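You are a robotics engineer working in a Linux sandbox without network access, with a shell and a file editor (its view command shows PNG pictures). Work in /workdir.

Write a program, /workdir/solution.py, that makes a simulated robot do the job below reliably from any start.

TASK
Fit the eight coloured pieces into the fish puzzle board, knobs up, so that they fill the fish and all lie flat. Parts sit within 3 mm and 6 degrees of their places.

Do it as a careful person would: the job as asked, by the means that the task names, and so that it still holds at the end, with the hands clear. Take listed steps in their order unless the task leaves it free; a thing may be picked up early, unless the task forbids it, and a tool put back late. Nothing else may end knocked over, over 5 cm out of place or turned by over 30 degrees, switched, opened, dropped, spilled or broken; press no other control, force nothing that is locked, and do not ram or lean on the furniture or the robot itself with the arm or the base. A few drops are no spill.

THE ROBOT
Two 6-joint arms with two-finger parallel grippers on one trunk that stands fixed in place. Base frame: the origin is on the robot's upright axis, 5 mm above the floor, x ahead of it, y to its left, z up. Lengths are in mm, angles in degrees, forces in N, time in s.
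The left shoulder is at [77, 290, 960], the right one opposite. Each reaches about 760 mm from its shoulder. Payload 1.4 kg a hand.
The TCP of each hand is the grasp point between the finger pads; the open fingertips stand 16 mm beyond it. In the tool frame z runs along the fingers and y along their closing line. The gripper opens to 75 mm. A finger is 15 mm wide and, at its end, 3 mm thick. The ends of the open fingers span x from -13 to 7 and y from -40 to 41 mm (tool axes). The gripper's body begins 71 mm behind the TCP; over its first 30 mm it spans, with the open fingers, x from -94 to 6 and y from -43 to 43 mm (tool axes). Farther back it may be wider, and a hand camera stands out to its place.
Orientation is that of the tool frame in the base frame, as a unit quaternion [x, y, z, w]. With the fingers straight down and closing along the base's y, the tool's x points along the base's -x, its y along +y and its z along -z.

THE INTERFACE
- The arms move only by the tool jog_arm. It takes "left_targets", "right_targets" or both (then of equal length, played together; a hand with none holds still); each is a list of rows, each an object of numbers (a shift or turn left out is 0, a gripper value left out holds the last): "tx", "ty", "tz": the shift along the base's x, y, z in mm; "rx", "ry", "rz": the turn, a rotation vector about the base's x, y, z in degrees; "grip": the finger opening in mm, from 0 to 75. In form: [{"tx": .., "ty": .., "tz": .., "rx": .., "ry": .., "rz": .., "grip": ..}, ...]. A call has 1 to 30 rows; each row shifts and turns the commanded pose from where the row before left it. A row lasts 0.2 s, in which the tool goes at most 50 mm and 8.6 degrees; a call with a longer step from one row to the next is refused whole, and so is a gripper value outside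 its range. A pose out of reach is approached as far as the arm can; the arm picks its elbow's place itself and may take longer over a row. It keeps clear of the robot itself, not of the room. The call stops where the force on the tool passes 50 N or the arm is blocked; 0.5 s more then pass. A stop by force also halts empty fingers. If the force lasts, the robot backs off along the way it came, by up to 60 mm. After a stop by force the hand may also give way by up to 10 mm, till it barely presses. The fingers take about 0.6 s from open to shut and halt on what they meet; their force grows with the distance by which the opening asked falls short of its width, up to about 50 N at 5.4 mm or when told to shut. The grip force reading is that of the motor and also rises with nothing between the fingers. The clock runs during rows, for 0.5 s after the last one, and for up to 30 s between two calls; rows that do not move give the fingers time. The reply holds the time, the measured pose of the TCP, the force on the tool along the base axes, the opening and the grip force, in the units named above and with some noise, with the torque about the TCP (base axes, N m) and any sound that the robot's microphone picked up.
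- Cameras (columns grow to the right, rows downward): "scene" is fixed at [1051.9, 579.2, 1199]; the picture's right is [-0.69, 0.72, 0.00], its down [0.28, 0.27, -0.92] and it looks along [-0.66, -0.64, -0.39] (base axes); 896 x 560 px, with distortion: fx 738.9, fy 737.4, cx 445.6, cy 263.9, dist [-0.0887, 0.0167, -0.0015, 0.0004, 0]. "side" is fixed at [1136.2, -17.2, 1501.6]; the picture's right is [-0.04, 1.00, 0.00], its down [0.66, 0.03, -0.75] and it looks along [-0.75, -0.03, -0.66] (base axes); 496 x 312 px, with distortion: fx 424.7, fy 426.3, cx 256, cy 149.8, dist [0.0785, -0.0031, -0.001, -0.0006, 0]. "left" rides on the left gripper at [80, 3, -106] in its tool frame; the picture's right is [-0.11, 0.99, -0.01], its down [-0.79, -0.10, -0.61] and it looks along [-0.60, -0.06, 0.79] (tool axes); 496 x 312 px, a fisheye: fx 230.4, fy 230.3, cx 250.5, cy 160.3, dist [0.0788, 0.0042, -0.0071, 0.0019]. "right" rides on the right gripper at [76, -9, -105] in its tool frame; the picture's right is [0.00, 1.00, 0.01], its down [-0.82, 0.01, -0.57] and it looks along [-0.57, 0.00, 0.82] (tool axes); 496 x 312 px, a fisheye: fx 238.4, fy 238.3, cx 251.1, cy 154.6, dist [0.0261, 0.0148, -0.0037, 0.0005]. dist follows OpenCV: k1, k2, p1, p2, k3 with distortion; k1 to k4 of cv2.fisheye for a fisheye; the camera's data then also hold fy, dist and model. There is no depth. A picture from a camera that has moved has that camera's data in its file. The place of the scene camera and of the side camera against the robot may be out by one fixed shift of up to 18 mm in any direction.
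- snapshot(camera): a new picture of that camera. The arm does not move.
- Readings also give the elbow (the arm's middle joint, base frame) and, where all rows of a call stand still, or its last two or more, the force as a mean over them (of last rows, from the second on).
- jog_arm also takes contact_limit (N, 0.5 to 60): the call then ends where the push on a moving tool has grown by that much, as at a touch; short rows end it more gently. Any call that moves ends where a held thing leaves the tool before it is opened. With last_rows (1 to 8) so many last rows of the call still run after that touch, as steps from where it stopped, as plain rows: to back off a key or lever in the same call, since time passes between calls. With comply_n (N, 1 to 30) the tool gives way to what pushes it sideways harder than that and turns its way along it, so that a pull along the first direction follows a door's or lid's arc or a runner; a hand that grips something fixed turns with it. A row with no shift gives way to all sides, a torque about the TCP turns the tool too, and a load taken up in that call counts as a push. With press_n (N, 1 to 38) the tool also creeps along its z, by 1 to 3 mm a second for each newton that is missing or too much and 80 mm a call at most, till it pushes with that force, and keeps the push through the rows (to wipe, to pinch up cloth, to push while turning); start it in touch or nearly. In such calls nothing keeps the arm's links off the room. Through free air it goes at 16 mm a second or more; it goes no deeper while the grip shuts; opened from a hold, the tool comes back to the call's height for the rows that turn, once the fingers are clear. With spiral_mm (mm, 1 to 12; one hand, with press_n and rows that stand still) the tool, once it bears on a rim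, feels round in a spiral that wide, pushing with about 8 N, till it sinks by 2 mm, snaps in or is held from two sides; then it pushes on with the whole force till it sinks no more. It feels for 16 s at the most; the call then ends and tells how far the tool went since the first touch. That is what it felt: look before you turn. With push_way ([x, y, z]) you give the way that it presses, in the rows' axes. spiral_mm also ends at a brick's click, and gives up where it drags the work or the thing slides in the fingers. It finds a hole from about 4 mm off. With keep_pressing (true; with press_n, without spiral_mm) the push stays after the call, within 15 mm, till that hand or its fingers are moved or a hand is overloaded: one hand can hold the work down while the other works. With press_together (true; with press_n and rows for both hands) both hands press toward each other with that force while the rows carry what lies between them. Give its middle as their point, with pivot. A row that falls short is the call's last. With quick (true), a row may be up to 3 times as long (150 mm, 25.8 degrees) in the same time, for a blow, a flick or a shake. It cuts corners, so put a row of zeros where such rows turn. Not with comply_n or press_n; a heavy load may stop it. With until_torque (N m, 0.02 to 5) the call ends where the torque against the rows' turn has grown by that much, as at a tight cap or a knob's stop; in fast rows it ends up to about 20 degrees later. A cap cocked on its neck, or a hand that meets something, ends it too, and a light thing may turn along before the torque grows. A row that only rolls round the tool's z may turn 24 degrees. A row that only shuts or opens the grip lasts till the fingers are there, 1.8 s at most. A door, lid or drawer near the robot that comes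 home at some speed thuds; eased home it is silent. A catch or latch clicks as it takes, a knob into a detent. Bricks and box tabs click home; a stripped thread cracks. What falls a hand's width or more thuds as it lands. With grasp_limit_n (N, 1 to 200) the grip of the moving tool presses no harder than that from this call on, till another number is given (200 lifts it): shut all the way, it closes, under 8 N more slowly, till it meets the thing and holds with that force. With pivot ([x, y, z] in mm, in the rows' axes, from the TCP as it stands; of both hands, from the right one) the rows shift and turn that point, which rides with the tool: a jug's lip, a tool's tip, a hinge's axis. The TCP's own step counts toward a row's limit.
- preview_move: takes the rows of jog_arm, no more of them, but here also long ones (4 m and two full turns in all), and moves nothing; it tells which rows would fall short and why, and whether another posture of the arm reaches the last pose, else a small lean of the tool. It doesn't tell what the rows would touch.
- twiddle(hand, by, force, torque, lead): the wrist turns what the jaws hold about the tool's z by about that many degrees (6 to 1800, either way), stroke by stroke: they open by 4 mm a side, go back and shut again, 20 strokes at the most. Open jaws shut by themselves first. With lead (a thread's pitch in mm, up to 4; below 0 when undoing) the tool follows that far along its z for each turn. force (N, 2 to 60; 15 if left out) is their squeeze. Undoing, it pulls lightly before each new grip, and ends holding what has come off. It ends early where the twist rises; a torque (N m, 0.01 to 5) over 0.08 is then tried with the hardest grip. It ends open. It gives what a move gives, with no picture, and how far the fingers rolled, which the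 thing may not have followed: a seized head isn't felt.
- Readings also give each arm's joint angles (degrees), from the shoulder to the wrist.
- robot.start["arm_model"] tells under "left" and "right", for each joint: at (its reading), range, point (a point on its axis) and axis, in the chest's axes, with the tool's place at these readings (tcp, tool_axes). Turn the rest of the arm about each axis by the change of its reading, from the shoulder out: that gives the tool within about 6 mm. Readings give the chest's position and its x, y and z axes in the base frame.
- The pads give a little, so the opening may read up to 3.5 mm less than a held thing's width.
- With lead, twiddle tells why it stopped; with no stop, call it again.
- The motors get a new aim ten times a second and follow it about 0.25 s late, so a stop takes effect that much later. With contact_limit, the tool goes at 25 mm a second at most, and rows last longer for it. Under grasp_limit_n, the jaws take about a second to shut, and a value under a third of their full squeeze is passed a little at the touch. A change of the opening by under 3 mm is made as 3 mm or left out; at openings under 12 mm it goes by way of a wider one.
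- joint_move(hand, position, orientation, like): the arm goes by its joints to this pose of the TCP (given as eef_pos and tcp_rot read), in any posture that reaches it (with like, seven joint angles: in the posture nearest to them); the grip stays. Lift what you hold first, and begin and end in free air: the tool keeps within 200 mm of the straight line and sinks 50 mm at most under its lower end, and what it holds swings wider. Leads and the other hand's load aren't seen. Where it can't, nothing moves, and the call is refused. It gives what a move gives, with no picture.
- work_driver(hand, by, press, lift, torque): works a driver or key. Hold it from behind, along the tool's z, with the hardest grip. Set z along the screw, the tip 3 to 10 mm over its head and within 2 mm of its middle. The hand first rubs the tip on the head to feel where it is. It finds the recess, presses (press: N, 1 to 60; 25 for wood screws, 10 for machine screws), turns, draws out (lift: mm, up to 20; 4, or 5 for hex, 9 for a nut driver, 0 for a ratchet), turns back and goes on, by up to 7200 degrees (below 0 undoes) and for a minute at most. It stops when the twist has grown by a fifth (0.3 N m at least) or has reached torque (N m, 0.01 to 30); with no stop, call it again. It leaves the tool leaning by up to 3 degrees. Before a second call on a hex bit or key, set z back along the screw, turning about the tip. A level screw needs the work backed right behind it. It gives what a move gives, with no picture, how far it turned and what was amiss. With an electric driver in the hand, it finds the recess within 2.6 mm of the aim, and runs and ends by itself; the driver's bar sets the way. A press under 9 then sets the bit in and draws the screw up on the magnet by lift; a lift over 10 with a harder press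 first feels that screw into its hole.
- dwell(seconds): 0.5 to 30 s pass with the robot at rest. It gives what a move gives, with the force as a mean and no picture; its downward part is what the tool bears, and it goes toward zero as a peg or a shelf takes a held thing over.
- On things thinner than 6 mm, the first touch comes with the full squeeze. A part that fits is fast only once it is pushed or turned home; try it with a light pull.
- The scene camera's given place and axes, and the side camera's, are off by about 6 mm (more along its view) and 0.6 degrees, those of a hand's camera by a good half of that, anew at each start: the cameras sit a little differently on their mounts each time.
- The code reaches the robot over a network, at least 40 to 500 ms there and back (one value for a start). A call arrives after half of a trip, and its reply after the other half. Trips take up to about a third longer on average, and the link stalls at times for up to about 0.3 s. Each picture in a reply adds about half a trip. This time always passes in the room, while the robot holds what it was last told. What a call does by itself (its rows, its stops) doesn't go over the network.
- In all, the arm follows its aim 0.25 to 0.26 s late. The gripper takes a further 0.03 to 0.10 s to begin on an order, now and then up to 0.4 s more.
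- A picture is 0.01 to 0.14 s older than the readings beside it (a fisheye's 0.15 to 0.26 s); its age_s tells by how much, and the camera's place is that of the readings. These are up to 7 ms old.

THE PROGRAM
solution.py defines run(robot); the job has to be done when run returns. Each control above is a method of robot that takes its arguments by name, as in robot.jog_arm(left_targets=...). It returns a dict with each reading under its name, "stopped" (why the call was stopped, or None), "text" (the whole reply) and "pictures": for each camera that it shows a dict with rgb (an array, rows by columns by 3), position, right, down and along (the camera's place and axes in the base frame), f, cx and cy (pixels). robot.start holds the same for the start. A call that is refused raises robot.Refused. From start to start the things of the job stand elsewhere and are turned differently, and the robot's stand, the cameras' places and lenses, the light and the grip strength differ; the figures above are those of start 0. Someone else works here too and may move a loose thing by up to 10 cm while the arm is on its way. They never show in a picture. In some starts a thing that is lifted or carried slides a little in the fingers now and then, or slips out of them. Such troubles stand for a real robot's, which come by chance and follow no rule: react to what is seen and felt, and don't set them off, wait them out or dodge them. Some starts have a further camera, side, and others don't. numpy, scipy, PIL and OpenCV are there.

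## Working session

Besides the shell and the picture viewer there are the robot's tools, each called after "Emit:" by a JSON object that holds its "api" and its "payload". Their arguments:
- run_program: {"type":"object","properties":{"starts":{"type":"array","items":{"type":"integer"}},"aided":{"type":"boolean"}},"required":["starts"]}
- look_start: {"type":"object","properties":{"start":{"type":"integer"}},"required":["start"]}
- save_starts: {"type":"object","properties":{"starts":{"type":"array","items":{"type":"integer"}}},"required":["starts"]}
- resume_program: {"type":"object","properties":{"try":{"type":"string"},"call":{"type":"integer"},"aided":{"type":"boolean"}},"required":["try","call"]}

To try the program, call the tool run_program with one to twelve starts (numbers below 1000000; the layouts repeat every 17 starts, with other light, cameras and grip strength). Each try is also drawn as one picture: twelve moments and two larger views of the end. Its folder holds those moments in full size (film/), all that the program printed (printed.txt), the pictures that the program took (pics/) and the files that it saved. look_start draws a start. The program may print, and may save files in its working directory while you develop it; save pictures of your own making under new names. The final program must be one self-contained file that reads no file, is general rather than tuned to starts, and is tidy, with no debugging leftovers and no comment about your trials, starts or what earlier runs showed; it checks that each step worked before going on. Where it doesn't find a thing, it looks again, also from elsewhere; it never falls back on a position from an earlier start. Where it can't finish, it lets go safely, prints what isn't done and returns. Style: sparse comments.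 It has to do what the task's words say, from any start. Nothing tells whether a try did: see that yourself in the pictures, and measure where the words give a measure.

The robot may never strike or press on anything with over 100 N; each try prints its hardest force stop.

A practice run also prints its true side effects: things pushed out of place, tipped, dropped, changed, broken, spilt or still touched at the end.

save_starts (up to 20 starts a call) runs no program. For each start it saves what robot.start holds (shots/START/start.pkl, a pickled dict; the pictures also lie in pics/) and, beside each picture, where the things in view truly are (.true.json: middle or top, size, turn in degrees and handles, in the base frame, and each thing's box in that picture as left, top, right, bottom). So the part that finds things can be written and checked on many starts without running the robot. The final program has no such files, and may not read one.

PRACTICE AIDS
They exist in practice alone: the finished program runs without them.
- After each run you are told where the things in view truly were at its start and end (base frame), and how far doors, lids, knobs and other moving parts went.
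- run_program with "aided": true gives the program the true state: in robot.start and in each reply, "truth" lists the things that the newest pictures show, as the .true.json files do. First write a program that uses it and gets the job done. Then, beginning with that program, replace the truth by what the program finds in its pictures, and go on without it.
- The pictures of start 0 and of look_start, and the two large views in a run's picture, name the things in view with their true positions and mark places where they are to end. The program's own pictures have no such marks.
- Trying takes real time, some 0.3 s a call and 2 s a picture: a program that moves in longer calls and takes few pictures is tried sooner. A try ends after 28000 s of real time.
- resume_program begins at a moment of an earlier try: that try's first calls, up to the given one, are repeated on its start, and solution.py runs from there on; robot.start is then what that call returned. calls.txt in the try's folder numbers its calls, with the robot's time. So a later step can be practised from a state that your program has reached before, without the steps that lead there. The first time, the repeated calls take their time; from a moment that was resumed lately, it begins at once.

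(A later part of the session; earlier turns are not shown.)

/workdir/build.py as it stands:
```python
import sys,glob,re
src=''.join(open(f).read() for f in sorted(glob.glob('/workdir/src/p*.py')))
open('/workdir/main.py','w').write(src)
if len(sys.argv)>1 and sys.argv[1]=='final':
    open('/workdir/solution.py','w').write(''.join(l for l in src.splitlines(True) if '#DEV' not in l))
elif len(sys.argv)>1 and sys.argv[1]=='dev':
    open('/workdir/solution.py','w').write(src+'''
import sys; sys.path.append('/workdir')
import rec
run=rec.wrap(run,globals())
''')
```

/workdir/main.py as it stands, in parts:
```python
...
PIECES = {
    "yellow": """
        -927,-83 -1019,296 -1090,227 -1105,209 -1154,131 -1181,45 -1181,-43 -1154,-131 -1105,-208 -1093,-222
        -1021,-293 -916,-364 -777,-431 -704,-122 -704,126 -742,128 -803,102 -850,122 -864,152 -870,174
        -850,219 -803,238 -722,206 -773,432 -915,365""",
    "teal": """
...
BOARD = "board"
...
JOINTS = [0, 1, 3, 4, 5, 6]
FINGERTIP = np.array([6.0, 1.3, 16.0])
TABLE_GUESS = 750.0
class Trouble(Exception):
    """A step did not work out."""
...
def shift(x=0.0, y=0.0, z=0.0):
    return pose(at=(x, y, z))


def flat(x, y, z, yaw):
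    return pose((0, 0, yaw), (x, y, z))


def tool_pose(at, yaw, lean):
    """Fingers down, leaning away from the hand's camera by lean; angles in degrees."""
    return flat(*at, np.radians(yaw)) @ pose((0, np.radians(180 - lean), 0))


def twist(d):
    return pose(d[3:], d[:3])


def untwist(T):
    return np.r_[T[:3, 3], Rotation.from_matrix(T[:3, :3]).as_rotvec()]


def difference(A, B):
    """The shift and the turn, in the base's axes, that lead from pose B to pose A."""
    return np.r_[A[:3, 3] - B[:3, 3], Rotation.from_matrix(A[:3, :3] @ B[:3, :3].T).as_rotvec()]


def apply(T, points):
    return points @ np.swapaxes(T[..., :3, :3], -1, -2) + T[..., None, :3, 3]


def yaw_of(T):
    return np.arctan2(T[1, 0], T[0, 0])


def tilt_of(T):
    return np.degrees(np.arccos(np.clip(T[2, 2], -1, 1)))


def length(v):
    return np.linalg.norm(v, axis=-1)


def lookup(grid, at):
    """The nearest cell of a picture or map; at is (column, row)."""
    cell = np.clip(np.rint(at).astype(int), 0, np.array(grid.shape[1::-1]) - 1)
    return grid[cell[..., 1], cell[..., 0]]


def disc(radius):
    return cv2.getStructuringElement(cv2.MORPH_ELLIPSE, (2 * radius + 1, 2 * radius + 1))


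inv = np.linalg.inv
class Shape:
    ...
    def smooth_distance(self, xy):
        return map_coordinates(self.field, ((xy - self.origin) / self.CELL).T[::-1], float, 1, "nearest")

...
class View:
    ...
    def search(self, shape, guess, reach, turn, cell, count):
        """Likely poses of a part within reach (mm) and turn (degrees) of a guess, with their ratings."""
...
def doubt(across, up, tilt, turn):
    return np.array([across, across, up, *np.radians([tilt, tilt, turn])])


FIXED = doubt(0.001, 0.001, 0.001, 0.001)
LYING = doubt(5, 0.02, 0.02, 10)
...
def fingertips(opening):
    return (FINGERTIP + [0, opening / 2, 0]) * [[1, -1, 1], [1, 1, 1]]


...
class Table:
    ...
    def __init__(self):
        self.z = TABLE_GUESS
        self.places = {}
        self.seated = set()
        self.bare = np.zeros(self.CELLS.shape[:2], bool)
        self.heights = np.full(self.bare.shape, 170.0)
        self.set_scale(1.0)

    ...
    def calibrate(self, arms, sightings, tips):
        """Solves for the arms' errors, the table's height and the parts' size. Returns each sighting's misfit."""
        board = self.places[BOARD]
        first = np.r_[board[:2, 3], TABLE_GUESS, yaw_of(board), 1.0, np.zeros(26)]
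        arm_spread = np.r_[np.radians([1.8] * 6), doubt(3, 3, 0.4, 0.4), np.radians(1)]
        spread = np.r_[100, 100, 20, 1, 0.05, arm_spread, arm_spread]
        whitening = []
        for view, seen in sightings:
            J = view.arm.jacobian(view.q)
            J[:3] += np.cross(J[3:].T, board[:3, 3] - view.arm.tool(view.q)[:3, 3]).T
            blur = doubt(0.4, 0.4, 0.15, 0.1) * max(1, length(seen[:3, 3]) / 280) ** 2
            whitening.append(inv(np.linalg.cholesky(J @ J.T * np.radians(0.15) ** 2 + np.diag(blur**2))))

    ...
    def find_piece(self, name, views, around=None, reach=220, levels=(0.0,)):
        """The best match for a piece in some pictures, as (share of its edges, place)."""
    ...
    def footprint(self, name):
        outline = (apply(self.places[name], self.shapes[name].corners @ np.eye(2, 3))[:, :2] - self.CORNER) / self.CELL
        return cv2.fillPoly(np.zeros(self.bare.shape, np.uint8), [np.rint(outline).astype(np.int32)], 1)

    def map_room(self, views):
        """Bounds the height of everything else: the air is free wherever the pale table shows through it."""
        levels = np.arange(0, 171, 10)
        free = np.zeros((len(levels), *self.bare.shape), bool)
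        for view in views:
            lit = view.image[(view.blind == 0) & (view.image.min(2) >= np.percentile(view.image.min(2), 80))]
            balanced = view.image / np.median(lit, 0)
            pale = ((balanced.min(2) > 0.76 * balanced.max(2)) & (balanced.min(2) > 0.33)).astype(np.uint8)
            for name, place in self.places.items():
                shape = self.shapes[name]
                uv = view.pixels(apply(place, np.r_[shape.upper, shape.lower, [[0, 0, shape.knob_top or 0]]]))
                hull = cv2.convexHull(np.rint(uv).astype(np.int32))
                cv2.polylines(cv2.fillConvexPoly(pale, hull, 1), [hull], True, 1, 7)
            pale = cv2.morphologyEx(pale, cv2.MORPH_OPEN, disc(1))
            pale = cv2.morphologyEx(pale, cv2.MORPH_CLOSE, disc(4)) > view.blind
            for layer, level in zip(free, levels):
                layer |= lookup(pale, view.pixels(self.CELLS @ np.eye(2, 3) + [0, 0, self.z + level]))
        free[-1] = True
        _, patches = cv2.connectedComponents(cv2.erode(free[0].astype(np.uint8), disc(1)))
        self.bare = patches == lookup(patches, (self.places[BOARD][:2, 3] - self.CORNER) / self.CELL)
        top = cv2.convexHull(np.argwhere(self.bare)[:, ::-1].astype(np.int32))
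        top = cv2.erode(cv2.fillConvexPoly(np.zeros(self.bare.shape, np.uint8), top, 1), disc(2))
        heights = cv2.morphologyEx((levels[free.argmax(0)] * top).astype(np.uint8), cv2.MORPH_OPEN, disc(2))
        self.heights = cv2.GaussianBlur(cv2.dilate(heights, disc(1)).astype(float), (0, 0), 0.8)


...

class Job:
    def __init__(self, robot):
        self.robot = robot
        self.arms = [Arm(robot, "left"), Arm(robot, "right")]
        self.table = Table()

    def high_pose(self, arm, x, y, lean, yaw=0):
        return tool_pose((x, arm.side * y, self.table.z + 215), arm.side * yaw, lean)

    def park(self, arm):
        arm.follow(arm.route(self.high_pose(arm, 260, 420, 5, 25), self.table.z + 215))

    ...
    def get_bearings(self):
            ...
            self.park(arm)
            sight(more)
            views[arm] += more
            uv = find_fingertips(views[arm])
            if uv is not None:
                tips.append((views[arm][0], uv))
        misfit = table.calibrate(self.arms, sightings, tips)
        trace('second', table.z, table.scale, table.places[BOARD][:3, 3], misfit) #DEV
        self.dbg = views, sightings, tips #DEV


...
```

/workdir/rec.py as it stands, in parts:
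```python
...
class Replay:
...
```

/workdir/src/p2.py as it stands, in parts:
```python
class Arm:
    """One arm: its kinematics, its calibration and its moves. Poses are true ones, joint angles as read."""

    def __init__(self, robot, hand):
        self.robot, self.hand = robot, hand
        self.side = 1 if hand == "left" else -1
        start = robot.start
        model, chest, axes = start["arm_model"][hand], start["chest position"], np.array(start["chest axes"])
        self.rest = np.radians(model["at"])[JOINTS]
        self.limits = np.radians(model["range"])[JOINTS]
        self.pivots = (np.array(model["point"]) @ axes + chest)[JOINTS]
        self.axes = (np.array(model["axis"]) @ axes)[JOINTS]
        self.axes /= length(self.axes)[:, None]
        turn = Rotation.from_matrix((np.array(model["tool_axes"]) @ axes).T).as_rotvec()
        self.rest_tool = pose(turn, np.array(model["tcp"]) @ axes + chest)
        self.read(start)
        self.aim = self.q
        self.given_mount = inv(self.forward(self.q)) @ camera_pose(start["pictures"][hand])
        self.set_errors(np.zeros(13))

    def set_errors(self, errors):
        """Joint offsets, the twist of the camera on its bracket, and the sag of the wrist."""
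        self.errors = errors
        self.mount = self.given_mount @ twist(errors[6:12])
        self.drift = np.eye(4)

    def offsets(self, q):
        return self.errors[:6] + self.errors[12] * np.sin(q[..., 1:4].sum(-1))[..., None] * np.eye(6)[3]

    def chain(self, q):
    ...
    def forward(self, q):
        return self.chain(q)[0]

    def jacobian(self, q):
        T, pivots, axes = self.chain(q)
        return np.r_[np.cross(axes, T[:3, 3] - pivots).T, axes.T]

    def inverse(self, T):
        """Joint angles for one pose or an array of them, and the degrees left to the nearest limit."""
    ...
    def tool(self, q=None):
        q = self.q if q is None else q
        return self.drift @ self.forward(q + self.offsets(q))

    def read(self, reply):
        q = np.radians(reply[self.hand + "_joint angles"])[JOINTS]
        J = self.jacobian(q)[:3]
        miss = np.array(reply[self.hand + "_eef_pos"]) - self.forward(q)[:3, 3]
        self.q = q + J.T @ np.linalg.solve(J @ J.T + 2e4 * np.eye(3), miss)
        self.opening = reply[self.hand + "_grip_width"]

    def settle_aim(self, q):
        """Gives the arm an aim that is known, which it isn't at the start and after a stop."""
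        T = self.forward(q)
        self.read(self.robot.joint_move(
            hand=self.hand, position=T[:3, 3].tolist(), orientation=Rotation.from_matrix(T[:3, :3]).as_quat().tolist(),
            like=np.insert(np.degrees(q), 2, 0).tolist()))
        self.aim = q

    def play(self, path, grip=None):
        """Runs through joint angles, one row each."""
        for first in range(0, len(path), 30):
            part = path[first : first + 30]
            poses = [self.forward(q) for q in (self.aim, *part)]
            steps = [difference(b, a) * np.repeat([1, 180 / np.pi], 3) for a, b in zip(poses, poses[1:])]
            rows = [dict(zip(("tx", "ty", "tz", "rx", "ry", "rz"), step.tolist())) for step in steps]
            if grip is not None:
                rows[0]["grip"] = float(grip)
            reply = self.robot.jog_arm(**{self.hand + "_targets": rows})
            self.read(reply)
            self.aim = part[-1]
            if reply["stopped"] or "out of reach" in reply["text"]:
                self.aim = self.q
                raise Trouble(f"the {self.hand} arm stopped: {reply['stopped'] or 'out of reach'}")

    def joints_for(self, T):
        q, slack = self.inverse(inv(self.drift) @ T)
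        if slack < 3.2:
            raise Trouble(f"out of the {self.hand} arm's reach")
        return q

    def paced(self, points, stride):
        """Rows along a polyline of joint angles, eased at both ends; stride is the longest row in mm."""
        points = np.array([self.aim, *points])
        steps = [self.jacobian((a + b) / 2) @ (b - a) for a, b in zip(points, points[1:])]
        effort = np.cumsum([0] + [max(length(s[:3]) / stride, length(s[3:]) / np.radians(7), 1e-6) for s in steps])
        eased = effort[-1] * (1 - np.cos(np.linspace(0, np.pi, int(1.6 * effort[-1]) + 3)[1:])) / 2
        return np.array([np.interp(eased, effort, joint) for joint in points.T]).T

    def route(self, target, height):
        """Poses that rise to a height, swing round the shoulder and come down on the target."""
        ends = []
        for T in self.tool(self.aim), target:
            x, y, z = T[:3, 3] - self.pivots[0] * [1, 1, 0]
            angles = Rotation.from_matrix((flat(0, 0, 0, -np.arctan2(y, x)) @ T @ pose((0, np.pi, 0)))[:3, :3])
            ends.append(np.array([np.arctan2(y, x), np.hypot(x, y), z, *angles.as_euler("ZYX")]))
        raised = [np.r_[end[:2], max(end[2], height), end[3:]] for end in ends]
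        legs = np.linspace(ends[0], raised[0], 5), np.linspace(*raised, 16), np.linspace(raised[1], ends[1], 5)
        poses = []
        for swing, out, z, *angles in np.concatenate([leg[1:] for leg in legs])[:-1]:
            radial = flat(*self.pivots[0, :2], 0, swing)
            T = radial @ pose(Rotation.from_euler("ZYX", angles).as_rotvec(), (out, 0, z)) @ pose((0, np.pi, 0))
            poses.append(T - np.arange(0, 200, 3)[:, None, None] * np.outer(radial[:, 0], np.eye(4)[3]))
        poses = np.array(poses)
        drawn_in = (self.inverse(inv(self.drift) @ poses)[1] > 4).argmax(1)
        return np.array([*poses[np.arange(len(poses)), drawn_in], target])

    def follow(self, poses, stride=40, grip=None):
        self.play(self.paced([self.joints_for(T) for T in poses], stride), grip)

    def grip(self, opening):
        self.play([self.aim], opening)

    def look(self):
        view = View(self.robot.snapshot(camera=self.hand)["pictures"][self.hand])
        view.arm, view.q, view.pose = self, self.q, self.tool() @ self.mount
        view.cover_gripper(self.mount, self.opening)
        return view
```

View /workdir/my/b.png

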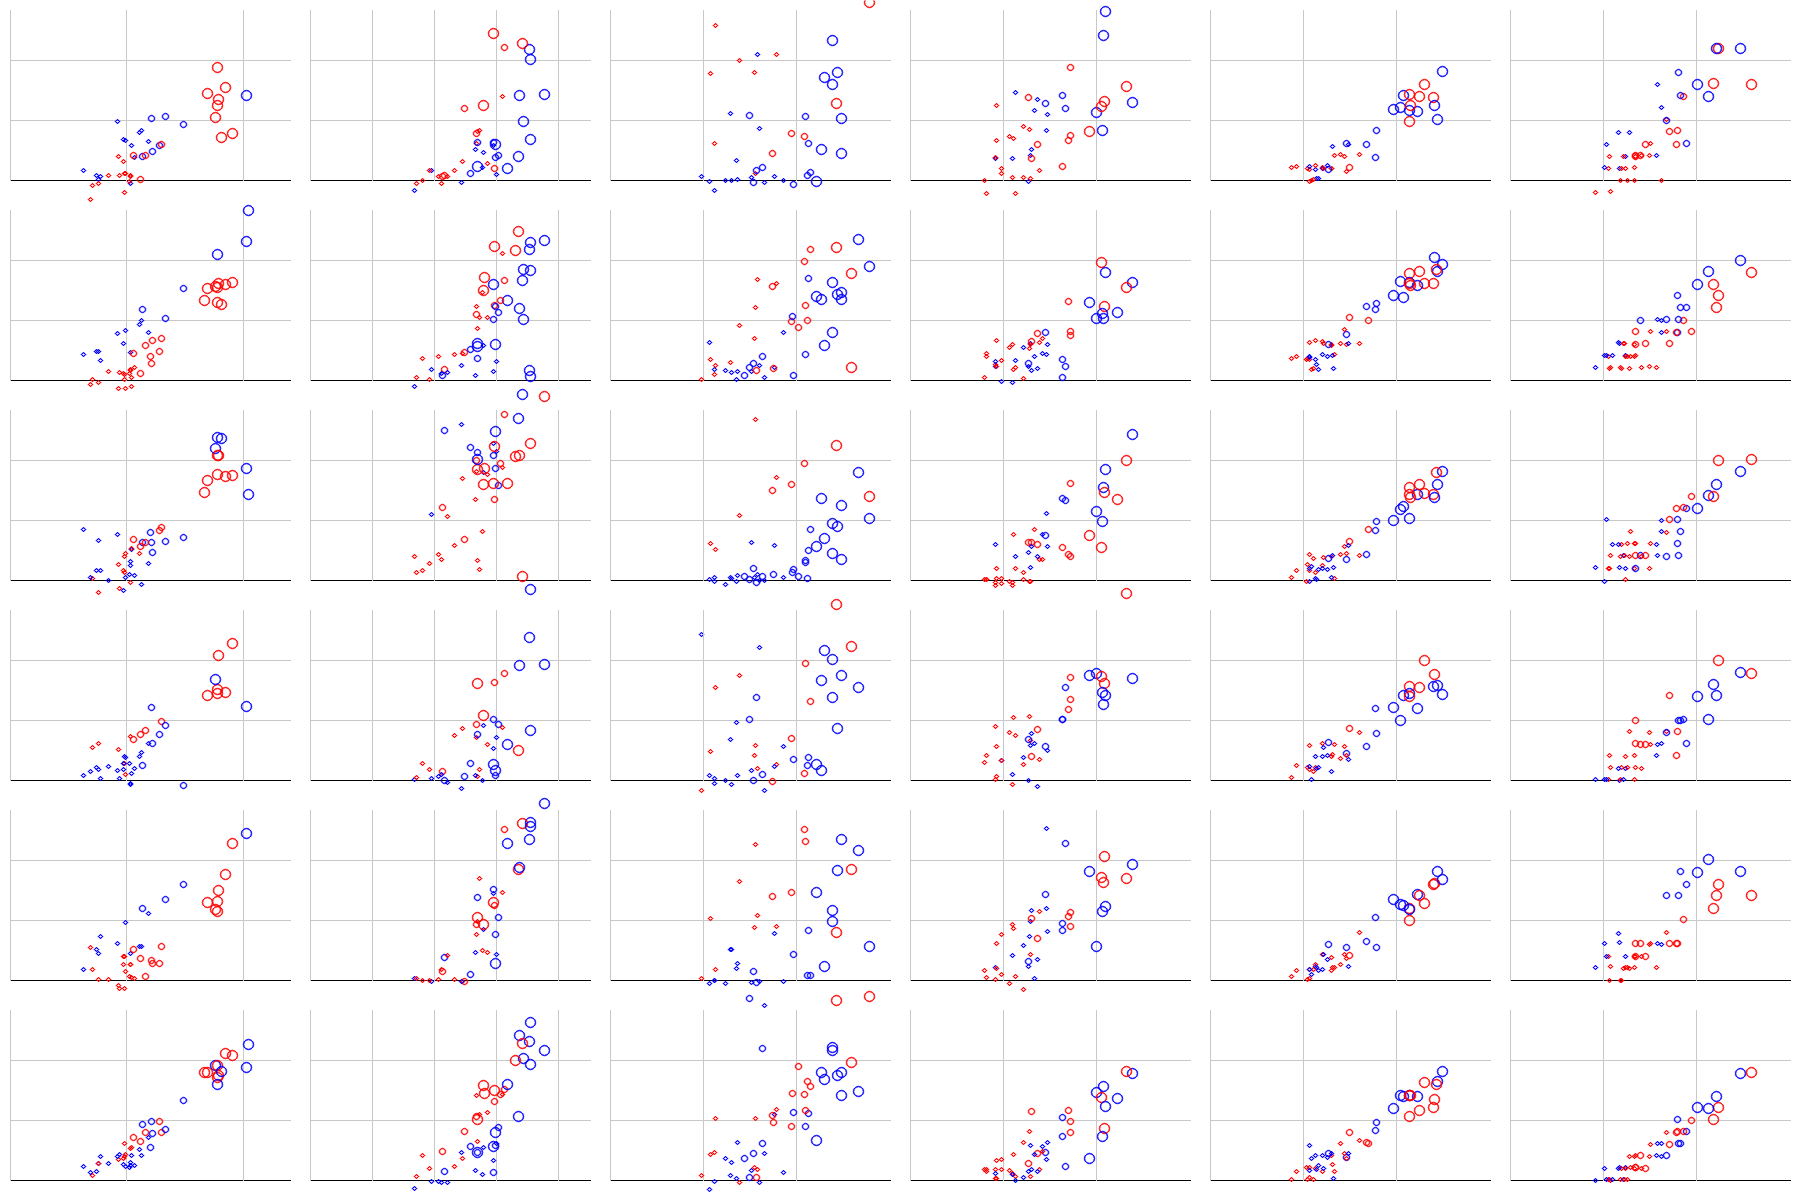

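```bash
cd /workdir && python - <<'EOF'
s=open('src/p1.py').read()
s=s.replace('FINGERTIP = np.array([6.0, 1.3, 16.0])','FINGERTIP = np.array([6.3, 1.3, 15.2])')
open('src/p1.py','w').write(s)

s=open('src/p2.py').read()
s=s.replace('''joint angles as read."""

''','''joint angles as read."""

    # Friction: how far a moving joint trails its aim, and the least one-row pulse that shifts a resting one.
    LAG = np.radians([0.3, 1.1, 0.7, 0.7, 0.6, 0.6])
    BREAKAWAY = np.radians([0.65, 2.1, 1.2, 0.85, 0.9, 1.0])
    PULSE_GAIN = np.array([1.3, 0.9, 1.2, 1.6, 1.7, 1.4])

''',1)
s=s.replace('''        self.set_errors(np.zeros(13))
''','''        self.set_errors(np.zeros(14))
        self.breakaway = np.array([self.BREAKAWAY] * 2)
        self.held = self.in_hand = None
''')
s=s.replace('and the sag of the wrist.','and the sag of shoulder and wrist.')
s=s.replace('''        return self.errors[:6] + self.errors[12] * np.sin(q[..., 1:4].sum(-1))[..., None] * np.eye(6)[3]
''','''        loads = np.sin(np.stack([q[..., 1], q[..., 1:4].sum(-1)], -1))
        return self.errors[:6] + (loads * self.errors[12:]) @ np.eye(6)[[1, 3]]
''')
a=s.index('    def follow'); b=s.index('    def grip')
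s=s[:a]+'''    def follow(self, poses, stride=40, grip=None):
        """Moves through poses, aiming ahead by what friction holds back."""
        path = self.paced([self.joints_for(T) for T in poses], stride)
        lead, rows = np.zeros(6), []
        for before, q in zip([self.q, *path], path):
            lead = np.clip(lead + 4 * (q - before), -self.LAG, self.LAG)
            rows.append(q + lead)
        self.play(rows, grip)

    def straight(self, target, stride=10):
        here = self.tool()
        self.follow([here @ twist(step) for step in np.linspace(0, untwist(inv(here) @ target), 5)[1:]], stride)

    def nudge(self, error, point, joints, learn=True):
        """Reduces a pose error at a point by a short pulse on some joints; friction keeps the others still."""
        J = self.jacobian(self.q)
        J[:3] += np.cross(J[3:].T, point - self.tool()[:3, 3]).T
        weight = np.array([1, 1, 1 in joints, 20 * (0 in joints), 20 * (0 in joints), 50])
        wanted = np.zeros(6)
        wanted[joints] = np.linalg.lstsq(J[:, joints] * weight[:, None], error * weight, rcond=None)[0]
        wanted *= min(1, np.radians(1.5) / (np.abs(wanted).max() + 1e-9))
        wanted *= np.abs(wanted) * length(J.T * weight) > 0.12
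        way, before = np.sign(wanted), self.q
        which = (way > 0).astype(int), np.arange(6)
        self.play([before, before + way * self.breakaway[which] + wanted * self.PULSE_GAIN, before + wanted])
        if learn:
            short = np.clip(way * (before + wanted - self.q), -0.007, 0.007)
            self.breakaway[which] += 0.45 * short * self.PULSE_GAIN
            self.breakaway = np.clip(self.breakaway, 0.5 * self.BREAKAWAY, 1.7 * self.BREAKAWAY)
        keep(kind='nudge', hand=self.hand, q=before, wanted=wanted, got=self.q - before, A=self.breakaway[which], learn=learn) #DEV

'''+s[b:]
s=s.replace("points = np.array([self.aim, *points])","points = np.array([self.q, *points])").replace("for T in self.tool(self.aim), target:","for T in self.tool(), target:")
a=s.index('    def play'); b=s.index('    def joints_for')
s=s[:a]+'''    def row(self, before, after):
        return difference(self.forward(after), self.forward(before)) * np.repeat([1, 180 / np.pi], 3)

    def play(self, path, grip=None):
        """Runs through joint angles, one row each unless that is too long a step."""
        aims = [self.aim]
        for q in np.clip(path, *(self.limits + np.radians([3.2, -3.2])).T):
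            step = self.row(aims[-1], q)
            aims += list(np.linspace(aims[-1], q, int(max(length(step[:3]) / 46, length(step[3:]) / 8.2)) + 2)[1:])
        keys = "tx", "ty", "tz", "rx", "ry", "rz"
        rows = [dict(zip(keys, self.row(a, b).tolist())) for a, b in zip(aims, aims[1:])]
        if grip is not None:
            rows[0]["grip"] = float(grip)
        for first in range(0, len(rows), 30):
            reply = self.robot.jog_arm(**{self.hand + "_targets": rows[first : first + 30]})
            self.read(reply)
            if reply["stopped"] or "out of reach" in reply["text"]:
                trace('STOP', reply['text'][-400:]) #DEV
                self.settle_aim(self.q)
                raise Trouble(f"the {self.hand} arm stopped: {reply['stopped'] or 'out of reach'}")
        self.aim = aims[-1]

'''+s[b:]
s=s.replace("np.radians(7), 1e-6)","np.radians(6.5), 1e-6)")
open('src/p2.py','w').write(s)

s=open('src/p3.py').read()
s=s.replace("1.0, np.zeros(26)]","1.0, np.radians(([0] * 12 + [0.4, 0.8]) * 2)]").replace("doubt(3, 3, 0.4, 0.4), np.radians(1)]","doubt(3, 3, 0.4, 0.4), np.radians([0.3, 0.8])]")
s=s.replace("np.radians([1.8] * 6)","np.radians([1.5, 1, 1.5, 2.5, 2.5, 3])")
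s=s.replace("        self.seated = set()\n","        self.seated = []\n")
s+='''
    def overlap(self, points, skip):
        """How deep the deepest of some points may lie in anything but the part to skip."""
        heights = self.heights.copy()
        for name, place in self.places.items():
            shape, level = self.shapes[name], place[2, 3] - self.z
            if name != skip:
                heights = np.maximum(heights, self.footprint(name) * (level + shape.top))
                if shape.knob_top:
                    heights = np.maximum(heights, (length(self.CELLS - place[:2, 3]) < 12) * (level + shape.knob_top))
        below = lookup(heights, (points[..., :2] - self.CORNER) / self.CELL)
        return np.maximum(below + self.z - points[..., 2], 0).max(-1)

    def free_spots(self, name):
        """Places on the table where a piece can lie at any turn."""
        taken = (self.heights > 5) | (self.work_area == 0)
        for other in self.places.keys() - {name}:
            taken |= self.footprint(other) > 0
        room = cv2.distanceTransform((~taken).astype(np.uint8), cv2.DIST_L2, 5) * self.CELL
        return self.CELLS[::3, ::3][room[::3, ::3] > self.shapes[name].radius + 14]

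    def gaps(self, name, place, others):
        """The distances, seen from above, between the outline of a piece and other parts."""
        shape, gaps = self.shapes[name], []
        for other in others:
            relative = inv(self.places[other]) @ place
            relative = flat(*relative[:3, 3], yaw_of(relative))
            gaps.append(self.shapes[other].smooth_distance(apply(relative, shape.lower)[:, :2]))
        return np.min(gaps, 0)

    def roomiest(self, name, others):
        """The pose near a piece's home that keeps it farthest from other parts."""
        home = self.home(name)

        def tightness(x):
            gaps = self.gaps(name, home @ flat(x[0], x[1], 0, x[2] / 40), others)
            return 0.15 * np.log(np.exp(-gaps / 0.15).sum()) + 0.1 * x @ x

        x = minimize(tightness, np.zeros(3), method="L-BFGS-B", options={"eps": 0.01, "maxiter": 12}).x
        return home @ flat(x[0], x[1], 0, x[2] / 40)
'''
s=s.replace('''        self.bare = patches == lookup(patches, (self.places[BOARD][:2, 3] - self.CORNER) / self.CELL)
        top = cv2.convexHull(np.argwhere(self.bare)[:, ::-1].astype(np.int32))
        top = cv2.erode(cv2.fillConvexPoly(np.zeros(self.bare.shape, np.uint8), top, 1), disc(2))
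        heights = cv2.morphologyEx((levels[free.argmax(0)] * top).astype(np.uint8), cv2.MORPH_OPEN, disc(2))
''','''        heights = cv2.morphologyEx(levels[free.argmax(0)].astype(np.uint8), cv2.MORPH_OPEN, disc(2))
        covered = np.argwhere(sum(map(self.footprint, self.places)))[:, ::-1].astype(np.int32)
        heights[:, : covered[:, 0].min()] = 0
        cv2.fillConvexPoly(self.work_area, cv2.convexHull(covered), 1)
''').replace('''        _, patches = cv2.connectedComponents(cv2.erode(free[0].astype(np.uint8), disc(1)))
''','').replace('''        self.bare = np.zeros(self.CELLS.shape[:2], bool)
''','''        self.work_area = np.zeros(self.CELLS.shape[:2], np.uint8)
''').replace('self.bare.shape','self.work_area.shape').replace("taken = (self.heights > 5) | (self.work_area == 0)","taken = (self.heights > 5) | (cv2.dilate(self.work_area, disc(5)) == 0)")
open('src/p3.py','w').write(s)

s=open('src/p4.py').read()
s=s[:s.index('        self.dbg = views')]
s=s.replace('''

class Job:''','''
# Points around the fingers, the gripper's body and the hand camera, in the tool's frame.
GRIPPER = np.array([
    (x, side * y, z) for side in (-1, 1) for x, y, z in [
        (-15, 18, -6), (-32, 22, -22), (-52, 30, -43), (-72, 40, -62), (0, 28, -25), (-10, 46, -55), (-96, 46, -69),
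        (-96, 0, -69), (-45, 48, -69), (-96, 46, -140), (-45, 55, -170), (74, 22, -86), (102, 22, -100)]])
PAD = np.array([2.0, 0.0, 7.0])
YAWS, LEANS = np.arange(0, 360, 10), np.array([-10, 0, 8, 15, 21, 26, 31, 36, 41])
HOVER, WIDE = 45, 32
WRIST, LOWERING, WHOLE_ARM = [3, 4, 5], [1, 3, 4, 5], [0, 1, 2, 3, 4, 5]


class Job:''')
s+='''        views = [view for pair in zip(*views.values()) for view in pair]
        for view in views:
            view.pose = view.arm.tool(view.q) @ view.arm.mount
        for name in PIECES:
            share, place = table.find_piece(name, views[:12])
            trace('found', name, share, None if place is None else place[:3, 3]) #DEV
            if share > 0.55:
                table.places[name] = place
        table.map_room(views)

    def grasp(self, name, yaw, lean):
        """The tool's pose on a knob, in the piece's frame."""
        T = tool_pose((0, 0, 0), yaw, lean)
        pad, tip = apply(T, np.array([PAD, (5.5, 0, 16)]))
        return shift(-pad[0], -pad[1], self.table.shapes[name].top + 2.5 - tip[2]) @ T

    def stance_costs(self, arm, name, poses):
        """How awkward it is to work in each of some tool poses; infinite where it can't be done."""
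        slack = np.minimum(arm.inverse(poses)[1], arm.inverse(shift(z=25) @ poses)[1])
        points = apply(poses, GRIPPER)
        cost = (np.maximum(20 - slack, 0) / 9) ** 2 + self.table.overlap(points - [0, 0, 3], name) / 3
        cost += (np.maximum(200 - points[..., 0].min(-1), 0) / 35) ** 2
        return np.where(slack > 7, cost, np.inf)

    def plan(self, name):
        """The next leg of a piece's way home, as (cost, arm, grasp, place to put it down or None for home)."""
        table = self.table
        grasps = np.array([[self.grasp(name, yaw, lean) for lean in LEANS] for yaw in YAWS])
        spots = np.array([shift(*spot, table.z) for spot in table.free_spots(name)]).reshape(-1, 4, 4)
        turned = (np.arange(len(YAWS))[:, None] + np.arange(len(YAWS))) % len(YAWS)
        options, there, onward = [], [], []
        for arm in self.arms:
            take = self.stance_costs(arm, name, table.places[name] @ grasps) + ((LEANS - 8) / 35) ** 2
            put = self.stance_costs(arm, name, table.home(name) @ grasps) + (LEANS / 14) ** 2
            best = np.unravel_index((take + put).argmin(), take.shape)
            options.append(((take + put)[best], arm, grasps[best], None))
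            if len(spots):
                at_spots = self.stance_costs(arm, name, spots[:, None, None] @ grasps)[:, turned]
                there.append(take + at_spots)
                onward.append((at_spots + put).min((2, 3)))
        for arm, cost in zip(self.arms, there):
            cost = cost + np.min(onward, 0)[..., None, None] + 3
            spot, turn, *best = np.unravel_index(cost.argmin(), cost.shape)
            options.append((cost.min(), arm, grasps[tuple(best)], spots[spot] @ flat(0, 0, 0, np.radians(YAWS[turn]))))
        return min(options, key=lambda option: option[0])

    def travel(self, arm, target, grip=None):
        """Goes to a pose on the lowest way that is clear."""
        table, points = self.table, np.r_[GRIPPER, fingertips(arm.opening)]
        if arm.held:
            points = np.r_[points, apply(arm.in_hand, table.shapes[arm.held].lower[::10])]
        routes = [arm.route(target, table.z + height) for height in (70, 90, 110, 135, 165, 205)]
        risks = [table.overlap(apply(route, points) - [0, 0, 12], arm.held).sum() for route in routes]
        arm.follow(routes[np.argmin(risks + 3 * np.arange(len(routes)))], 25 if arm.held else 40, grip)

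    def above(self, arm, target):
        """A pose over the target that the arm reaches."""
        poses = np.array([shift(z=z) @ target for z in range(HOVER, 20, -4)])
        return poses[(arm.inverse(inv(arm.drift) @ poses)[1] > 4.5).argmax()]

    def track_held(self, arm, view):
        """Finds the held piece in the picture again."""
        name, shapes = arm.held, self.table.shapes
        expected, best = arm.tool() @ arm.in_hand, (0.5, None)
        for guess in [expected] + [place for _, place in view.search(shapes[name], expected, 10, 30, 1, 3)]:
            _, places, shares = view.fit(shapes, {name: guess}, {name: doubt(3, 3, 5, 5)}, FIXED, (7, 5, 3, 2, 2))
            if shares[name] > best[0]:
                best = shares[name], places[name]
        trace('held', name, round(best[0], 2), None if best[1] is None else untwist(inv(expected) @ best[1]) * [1, 1, 1, 57.3, 57.3, 57.3], arm.opening) #DEV
        if best[1] is not None:
            arm.in_hand = inv(arm.tool()) @ best[1]

    def observe(self, arm, anchor, reach=0):
        """Looks at the board or a loose piece and updates where it, the hand and what that holds are."""
        table, view = self.table, arm.look()
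        guesses, best = [table.places[anchor]], None
        if reach:
            found = view.search(table.shapes[anchor], guesses[0], reach, 4 if anchor == BOARD else 15, 1.3, 3)
            guesses = [place for _, place in found] + guesses
            if arm.held:
                self.track_held(arm, view)
        for guess in guesses:
            places, doubts = {anchor: guess}, {anchor: FIXED if anchor == BOARD else LYING}
            for name in table.seated * (anchor == BOARD):
                places[name] = guess @ inv(table.places[BOARD]) @ table.places[name]
                doubts[name] = doubt(0.2, 0.001, 0.001, 0.3)
            if arm.held:
                places[arm.held], doubts[arm.held] = arm.tool() @ arm.in_hand, doubt(0.15, 0.15, 0.3, 0.3)
            fit = view.fit(table.shapes, places, doubts, doubt(3, 3, 0.5, 0.5), (7, 5, 3, 2, 2) if reach else (3, 2, 2), arm.held)
            if best is None or fit[2][anchor] > best[2][anchor]:
                best = fit
            if fit[2][anchor] > 0.88:
                break
        camera, places, shares = best
        keep(kind='view', hand=arm.hand, camera=camera, places=places, shares=shares, blind=np.packbits(view.blind), held=arm.held, scale=table.scale, tool=camera @ inv(arm.mount)) #DEV
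        if shares[anchor] < 0.55:
            trace('lost', anchor, shares) #DEV
            if reach:
                raise Trouble(f"the {anchor} is not where it was")
            return self.observe(arm, anchor, 15)
        arm.drift = camera @ inv(view.pose) @ arm.drift
        table.places.update(places)
        if arm.held:
            arm.in_hand = inv(arm.tool()) @ places[arm.held]
        return shares

    def pick(self, arm, name, grasp):
        table = self.table
        self.travel(arm, self.above(arm, table.places[name] @ grasp), WIDE)
        arm.drift = np.eye(4)
        self.observe(arm, name, 15)
        arm.straight(shift(z=3) @ table.places[name] @ grasp)
        for step in range(12):
            shares = self.observe(arm, name, 0 if step else 8)
            error = difference(table.places[name] @ grasp @ shift(*PAD), arm.tool() @ shift(*PAD))
            trace('pick', error * [1, 1, 1, 57.3, 57.3, 57.3], round(shares[name], 2), arm.drift[2] @ arm.tool()[:, 3] - arm.tool()[2, 3]) #DEV
            if length(error[:2]) < 1.2 and abs(error[2]) < 1.2:
                break
            arm.nudge(error, arm.tool()[:3, 3], LOWERING if abs(error[2]) > 1 else WRIST)
        arm.play([arm.q], 0)
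        knob = 2 * table.shapes[name].knob_radius
        trace('grip', arm.opening, knob) #DEV
        if not knob - 4.5 < arm.opening < knob + 2:
            raise Trouble(f"missed the knob of the {name} piece")
        arm.held, arm.in_hand = name, inv(arm.tool()) @ table.places[name]
        self.track_held(arm, arm.look())
        arm.straight(self.above(arm, arm.tool()))

    def release(self, arm):
        name = arm.held
        self.table.places[name] = arm.tool() @ arm.in_hand
        arm.held = None
        arm.play([arm.q], 2 * self.table.shapes[name].knob_radius + 3)
        arm.grip(WIDE - 6)
        arm.straight(self.above(arm, arm.tool()))

    def put_down(self, arm, spot):
        name = arm.held
        self.travel(arm, self.above(arm, spot @ inv(arm.in_hand)))
        arm.drift = np.eye(4)
        self.track_held(arm, arm.look())
        arm.straight(shift(z=-2) @ spot @ inv(arm.in_hand), 7)
        self.release(arm)
        trace('put', difference(self.table.places[name], spot)) #DEV
        self.table.places[name] = spot
        self.observe(arm, name, 15)

    def insert(self, arm):
        table, name = self.table, arm.held
        shape = table.shapes[name]
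        neighbours = [other for other in table.seated if table.gaps(name, table.home(name), [other]).min() < 5]
        self.travel(arm, self.above(arm, table.home(name) @ inv(arm.in_hand)))
        arm.drift = np.eye(4)
        self.observe(arm, BOARD, 15)
        depth = table.shapes[BOARD].top - shape.home[2, 3]
        arm.straight(shift(z=(shape.top if neighbours else depth) + 6) @ table.home(name) @ inv(arm.in_hand), 7)
        for step in range(50):
            shares = self.observe(arm, BOARD, 0 if step else 8)
            place, home = table.places[name], table.home(name)
            heights = apply(inv(home) @ place, shape.lower)[:, 2]
            if heights.mean() < 2.2:
                trace('in', difference(place, home) * [1, 1, 1, 57.3, 57.3, 57.3]) #DEV
                break
            upper = neighbours and heights.mean() > shape.top - 1.5
            others = neighbours if upper else neighbours + [BOARD]
            error = difference(table.roomiest(name, others), place)
            rim = shape.top if upper else depth
            gap = table.gaps(name, place, others).min()
            off = length(error[:2]) + abs(error[5]) * shape.radius * 0.7
            clear = heights.min() - rim
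            trace('ins', error * [1, 1, 1, 57.3, 57.3, 57.3], 'gap %.2f clear %.1f sh %.2f %.2f' % (gap, clear, shares[BOARD], shares[name]), self.robot.last[arm.hand + '_force']) #DEV
            if clear > 2.5 and length(error[3:5]) > np.radians(1.3):
                joints, error[2] = WHOLE_ARM, 5 - clear
            elif off < 0.45 or (gap > 0.2 and off < 0.7) or (heights.mean() < depth - 1.5):
                joints, error[2] = LOWERING, -2
            elif clear > 3.5:
                joints, error[2] = LOWERING, 2 - clear
            else:
                joints = WRIST
            arm.nudge(error, place[:3, 3], joints, clear > 0.5)
        self.release(arm)
        view = arm.look()
        places = {n: table.places[n] for n in [BOARD, *table.seated]}
        places[name] = table.home(name)
        doubts = {n: doubt(1, 1, 1, 1) for n in places}
        doubts[BOARD] = FIXED
        camera, places, shares = view.fit(table.shapes, places, doubts, doubt(3, 3, 0.5, 0.5), (7, 5, 3, 2, 2))
        keep(kind='view', hand=arm.hand, camera=camera, places=places, shares=shares, blind=np.packbits(view.blind), held=arm.held, scale=table.scale, tool=camera @ inv(arm.mount)) #DEV
        rel = inv(table.home(name)) @ places[name]
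        print(name, 'steps', step, untwist(rel) * [1, 1, 1, 57.3, 57.3, 57.3], round(shares[name], 2)) #DEV
        table.places[name] = table.home(name) @ flat(*rel[:2, 3], 0, yaw_of(rel))
        table.seated.append(name)

    def work(self):
        self.get_bearings()
        busy = None
        for name in PIECES:
            for leg in range(3):
                cost, arm, grasp, spot = self.plan(name)
                trace('PLAN', name, cost, arm.hand, 'lean', 180 - tilt_of(grasp), None if spot is None else spot[:2, 3]) #DEV
                if busy not in (None, arm):
                    self.park(busy)
                busy = arm
                self.pick(arm, name, grasp)
                if spot is None:
                    self.insert(arm)
                    break
                self.put_down(arm, spot)
        self.park(busy)


def run(robot):
    Job(robot).work()
'''
open('src/p4.py','w').write(s)
EOF
python build.py dev && cat > t6.py <<'EOF'
import main,rec,sys,time
from main import *
main.trace=lambda *a: None
for run in [f'012_start{i}' for i in (0,4,15,16)]:
    R=rec.Replay(run); j=Job(R); j.get_bearings(); t0=time.time(); s=''
    for n in PIECES:
        cost,arm,grasp,spot=j.plan(n); s+=' %s %.1f %s L%.0f %s;'%(n[:3],cost,arm.hand[0],180-tilt_of(grasp),'' if spot is None else spot[:2,3])
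    print(run,s,len(j.table.free_spots('orange')),round(time.time()-t0,1))
EOF
python t6.py
```

```text
012_start0  yel 3.9 r L26 ; tea 6.4 l L8 [360.  80.]; whi 0.4 r L0 ; ora 0.1 r L0 ; blu 0.8 r L0 ; red 0.1 r L0 ; gre 4.3 r L26 ; pur 9.6 l L8 [528. 176.]; 9 0.5
012_start4  yel 1.2 r L10 ; tea 0.6 l L0 ; whi 0.1 r L0 ; ora 6.0 l L31 ; blu 0.1 r L0 ; red 0.1 r L0 ; gre 1.4 l L15 ; pur 0.1 r L0 ; 4 0.3Traceback (most recent call last):
  File "/workdir/t6.py", line 5, in <module>
    R=rec.Replay(run); j=Job(R); j.get_bearings(); t0=time.time(); s=''
                                 ~~~~~~~~~~~~~~^^
  File "/workdir/main.py", line 846, in get_bearings
    more = self.survey(arm, FAR_STATIONS) + self.board_views(arm, 6)
                                            ~~~~~~~~~~~~~~~~^^^^^^^^
  File "/workdir/main.py", line 814, in board_views
    arm.follow(arm.route(poses[i], max(poses[i, 2, 3], arm.tool()[2, 3])))
    ~~~~~~~~~~^^^^^^^^^^^^^^^^^^^^^^^^^^^^^^^^^^^^^^^^^^^^^^^^^^^^^^^^^^^^
  File "/workdir/main.py", line 546, in follow
    self.play(rows, grip)
    ~~~~~~~~~^^^^^^^^^^^^
  File "/workdir/main.py", line 499, in play
    reply = self.robot.jog_arm(**{self.hand + "_targets": rows[first : first + 30]})
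  File "/workdir/rec.py", line 35, in call
    s.n+=1; c=s.C[s.n]; assert c[0]==name,(s.n,c[0],name); return c[2]
                               ^^^^^^^^^^
AssertionError: (51, 'snapshot', 'jog_arm')
```

Emit:
{"api": "run_program", "payload": {"starts": [0,4], "aided": true}}

```text
start 0: the program ran to its end; ended at 294 s after 234 calls; force stops 0; side effects: none; picture: runs/013_start0/film.png
truly, at the start (base frame, mm): fish puzzle board middle [557.0, -109.0, 756.0], turned -92.0 degrees; yellow puzzle piece middle [578.0, -299.0, 759.0], turned 102.0 degrees; teal puzzle piece middle [366.0, 190.0, 759.0], turned 99.0 degrees; white puzzle piece middle [460.0, -390.0, 759.0], turned -103.0 degrees; orange puzzle piece middle [400.0, -216.0, 759.0], turned 137.0 degrees; blue puzzle piece middle [595.0, -397.0, 759.0], turned 28.0 degrees; red puzzle piece middle [403.0, -3.0, 759.0], turned 174.0 degrees; green puzzle piece middle [441.0, 158.0, 759.0], turned -64.0 degrees; purple puzzle piece middle [518.0, 373.0, 759.0], turned 160.0 degrees; flat table carton first short flap middle [651.0, 200.0, 814.0], turned to -0.0 degrees (shut 0.0, open 110.0); flat table carton back long flap middle [635.0, 274.0, 818.0], turned to -0.0 degrees (shut 0.0, open 110.0); flat table carton front long flap middle [687.0, 267.0, 818.0], turned to -0.0 degrees (shut 0.0, open 110.0)
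truly, at the end (base frame, mm): fish puzzle board middle [557.0, -109.0, 756.0], turned -92.0 degrees; yellow puzzle piece middle [562.0, -19.0, 774.0], turned -93.0 degrees; teal puzzle piece middle [585.0, -61.0, 774.0], turned -93.0 degrees; white puzzle piece middle [460.0, -390.0, 759.0], turned -103.0 degrees; orange puzzle piece middle [400.0, -216.0, 759.0], turned 137.0 degrees; blue puzzle piece middle [595.0, -397.0, 759.0], turned 28.0 degrees; red puzzle piece middle [403.0, -3.0, 759.0], turned 174.0 degrees; green puzzle piece middle [441.0, 158.0, 759.0], turned -64.0 degrees; purple puzzle piece middle [518.0, 373.0, 759.0], turned 160.0 degrees; carving wrapped in paper middle [802.0, -150.0, 760.0], turned 178.0 degrees; pale pink wrapping sheet middle [818.0, -266.0, 750.0], its own corners [[943.0, -327.0, 747.0], [922.0, -172.0, 758.0], [694.0, -205.0, 753.0], [714.0, -358.0, 751.0]], 100% lying open; pale pink wrapping sheet middle [843.0, -303.0, 758.0], its own corners [[918.0, -421.0, 758.0], [924.0, -192.0, 772.0], [766.0, -186.0, 773.0], [761.0, -415.0, 745.0]], 100% lying open; flat table carton first short flap middle [651.0, 200.0, 814.0], turned to -0.0 degrees (shut 0.0, open 110.0); pale pink wrapping sheet middle [904.0, -297.0, 748.0], its own corners [[985.0, -410.0, 746.0], [976.0, -180.0, 762.0], [822.0, -184.0, 745.0], [831.0, -415.0, 745.0]], 100% lying open; white wrapping sheet middle [860.0, 99.0, 747.0], its own corners [[945.0, -136.0, 747.0], [1038.0, 273.0, 746.0], [775.0, 334.0, 747.0], [681.0, -76.0, 745.0]], 100% lying open; white wrapping sheet middle [869.0, 90.0, 746.0], its own corners [[964.0, -141.0, 746.0], [1040.0, 272.0, 746.0], [774.0, 321.0, 746.0], [698.0, -92.0, 745.0]], 100% lying open
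truly, parts that move: flat table carton first short flap turns from 0 (shut) to 110 (open) degrees: -0 at the start, -0 to -0 on the way, -0 at the end; flat table carton back long flap turns from 0 (shut) to 110 (open) degrees: -0 at the start, -0 to -0 on the way, -0 at the end; flat table carton front long flap turns from 0 (shut) to 110 (open) degrees: -0 at the start, -0 to -0 on the way, -0 at the end; tall table carton first short flap turns from 0 (shut) to 110 (open) degrees: -0 at the start, -0 to -0 on the way, -0 at the end; flat table carton second short flap turns from 0 (shut) to 110 (open) degrees: -0 at the start, -0 to -0 on the way, -0 at the end; tall table carton back long flap turns from 0 (shut) to 110 (open) degrees: -0 at the start, -0 to -0 on the way, -0 at the end; tall table carton front long flap turns from 0 (shut) to 110 (open) degrees: -0 at the start, -0 to -0 on the way, -0 at the end
yellow steps 10 [ 1.24 -1.38 -0.14  0.12 -0.2  -0.99] 0.97
teal steps 44 [ 0.48 -1.57  2.02 -1.1   0.29 -0.33] 0.91
Traceback (most recent call last):
  File "/workdir/rec.py", line 20, in go
    try: run(R)
         ~~~^^^
  File "solution.py", line 1067, in run
    Job(robot).work()
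    ~~~~~~~~~~~~~~~^^
  File "solution.py", line 1058, in work
    self.pick(arm, name, grasp)
    ~~~~~~~~~^^^^^^^^^^^^^^^^^^
  File "solution.py", line 965, in pick
    self.observe(arm, name, 15)
    ~~~~~~~~~~~~^^^^^^^^^^^^^^^
  File "solution.py", line 953, in observe
    raise Trouble(f"the {anchor} is not where it was")
<run_path>.Trouble: the white is not where it was

calls 234 clock 294.4 real 283 cpu 28

start 4: the program ran to its end; ended at 306 s after 224 calls; force stops 0; side effects: fish flank is still touched; picture: runs/013_start4/film.png
truly, at the start (base frame, mm): fish puzzle board middle [365.0, -179.0, 758.0], turned -7.0 degrees; yellow puzzle piece middle [224.0, -419.0, 762.0], turned -85.0 degrees; teal puzzle piece middle [408.0, 164.0, 762.0], turned 6.0 degrees; white puzzle piece middle [442.0, -421.0, 762.0], turned 69.0 degrees; orange puzzle piece middle [396.0, 311.0, 762.0], turned -72.0 degrees; blue puzzle piece middle [317.0, 49.0, 762.0], turned -79.0 degrees; red puzzle piece middle [250.0, -345.0, 762.0], turned 89.0 degrees; green puzzle piece middle [508.0, 26.0, 762.0], turned 101.0 degrees; purple puzzle piece middle [327.0, -449.0, 762.0], turned -126.0 degrees; tall table carton first short flap middle [618.0, 444.0, 881.0], turned to -0.0 degrees (shut 0.0, open 110.0); flat table carton back long flap middle [541.0, 205.0, 815.0], turned to -0.0 degrees (shut 0.0, open 110.0); flat table carton second short flap middle [584.0, 260.0, 810.0], turned to -0.0 degrees (shut 0.0, open 110.0); tall table carton back long flap middle [646.0, 487.0, 886.0], turned to -0.0 degrees (shut 0.0, open 110.0); tall table carton front long flap middle [667.0, 430.0, 886.0], turned to -0.0 degrees (shut 0.0, open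 110.0); flat table carton front long flap middle [587.0, 190.0, 815.0], turned to -0.0 degrees (shut 0.0, open 110.0); flat table carton middle [564.0, 197.0, 778.0], turned 72.0 degrees
truly, at the end (base frame, mm): fish puzzle board middle [365.0, -179.0, 758.0], turned -7.0 degrees; yellow puzzle piece middle [266.0, -167.0, 779.0], turned -8.0 degrees; teal puzzle piece middle [314.0, -144.0, 779.0], turned -7.0 degrees; white puzzle piece middle [314.0, -190.0, 779.0], turned -7.0 degrees; orange puzzle piece middle [325.0, 187.0, 763.0], turned 0.0 degrees; blue puzzle piece middle [317.0, 49.0, 762.0], turned -79.0 degrees; red puzzle piece middle [250.0, -345.0, 762.0], turned 89.0 degrees; green puzzle piece middle [508.0, 26.0, 762.0], turned 101.0 degrees; purple puzzle piece middle [327.0, -449.0, 762.0], turned -126.0 degrees; flat table carton back long flap middle [541.0, 205.0, 815.0], turned to -0.0 degrees (shut 0.0, open 110.0); flat table carton first short flap middle [544.0, 135.0, 810.0], turned to -0.0 degrees (shut 0.0, open 110.0); flat table carton middle [564.0, 197.0, 778.0], turned 72.0 degrees; flat table carton front long flap middle [587.0, 190.0, 815.0], turned to -0.0 degrees (shut 0.0, open 110.0); flat table carton second short flap middle [584.0, 260.0, 810.0], turned to -0.0 degrees (shut 0.0, open 110.0); dark red pen middle [630.0, 189.0, 753.0], turned 72.0 degrees; tall table carton first short flap middle [618.0, 444.0, 881.0], turned to -0.0 degrees (shut 0.0, open 110.0)
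truly, parts that move: tall table carton first short flap turns from 0 (shut) to 110 (open) degrees: -0 at the start, -0 to -0 on the way, -0 at the end; flat table carton back long flap turns from 0 (shut) to 110 (open) degrees: -0 at the start, -0 to -0 on the way, -0 at the end; flat table carton second short flap turns from 0 (shut) to 110 (open) degrees: -0 at the start, -0 to -0 on the way, -0 at the end; tall table carton back long flap turns from 0 (shut) to 110 (open) degrees: -0 at the start, -0 to -0 on the way, -0 at the end; tall table carton front long flap turns from 0 (shut) to 110 (open) degrees: -0 at the start, -0 to -0 on the way, -0 at the end; flat table carton front long flap turns from 0 (shut) to 110 (open) degrees: -0 at the start, -0 to -0 on the way, -0 at the end; flat table carton first short flap turns from 0 (shut) to 110 (open) degrees: -0 at the start, -0 to -0 on the way, -0 at the end
yellow steps 4 [ 1.12 -0.61  0.31 -0.03  0.16 -0.11] 0.95
teal steps 5 [-0.36 -0.05  0.24 -1.1  -1.27 -0.38] 0.9
white steps 10 [-0.56  0.51  0.34 -0.04  0.42  0.41] 0.88
^^
  File "solution.py", line 981, in pick
    arm.straight(self.above(arm, arm.tool()))
    ~~~~~~~~~~~~^^^^^^^^^^^^^^^^^^^^^^^^^^^^^
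  File "solution.py", line 550, in straight
    self.follow([here @ twist(step) for step in np.linspace(0, untwist(inv(here) @ target), 5)[1:]], stride)
    ~~~~~~~~~~~^^^^^^^^^^^^^^^^^^^^^^^^^^^^^^^^^^^^^^^^^^^^^^^^^^^^^^^^^^^^^^^^^^^^^^^^^^^^^^^^^^^^^^^^^^^^^
  File "solution.py", line 541, in follow
    path = self.paced([self.joints_for(T) for T in poses], stride)
                       ~~~~~~~~~~~~~~~^^^
  File "solution.py", line 510, in joints_for
    raise Trouble(f"out of the {self.hand} arm's reach")
<run_path>.Trouble: out of the right arm's reach

calls 224 clock 305.8 real 268 cpu 25
```

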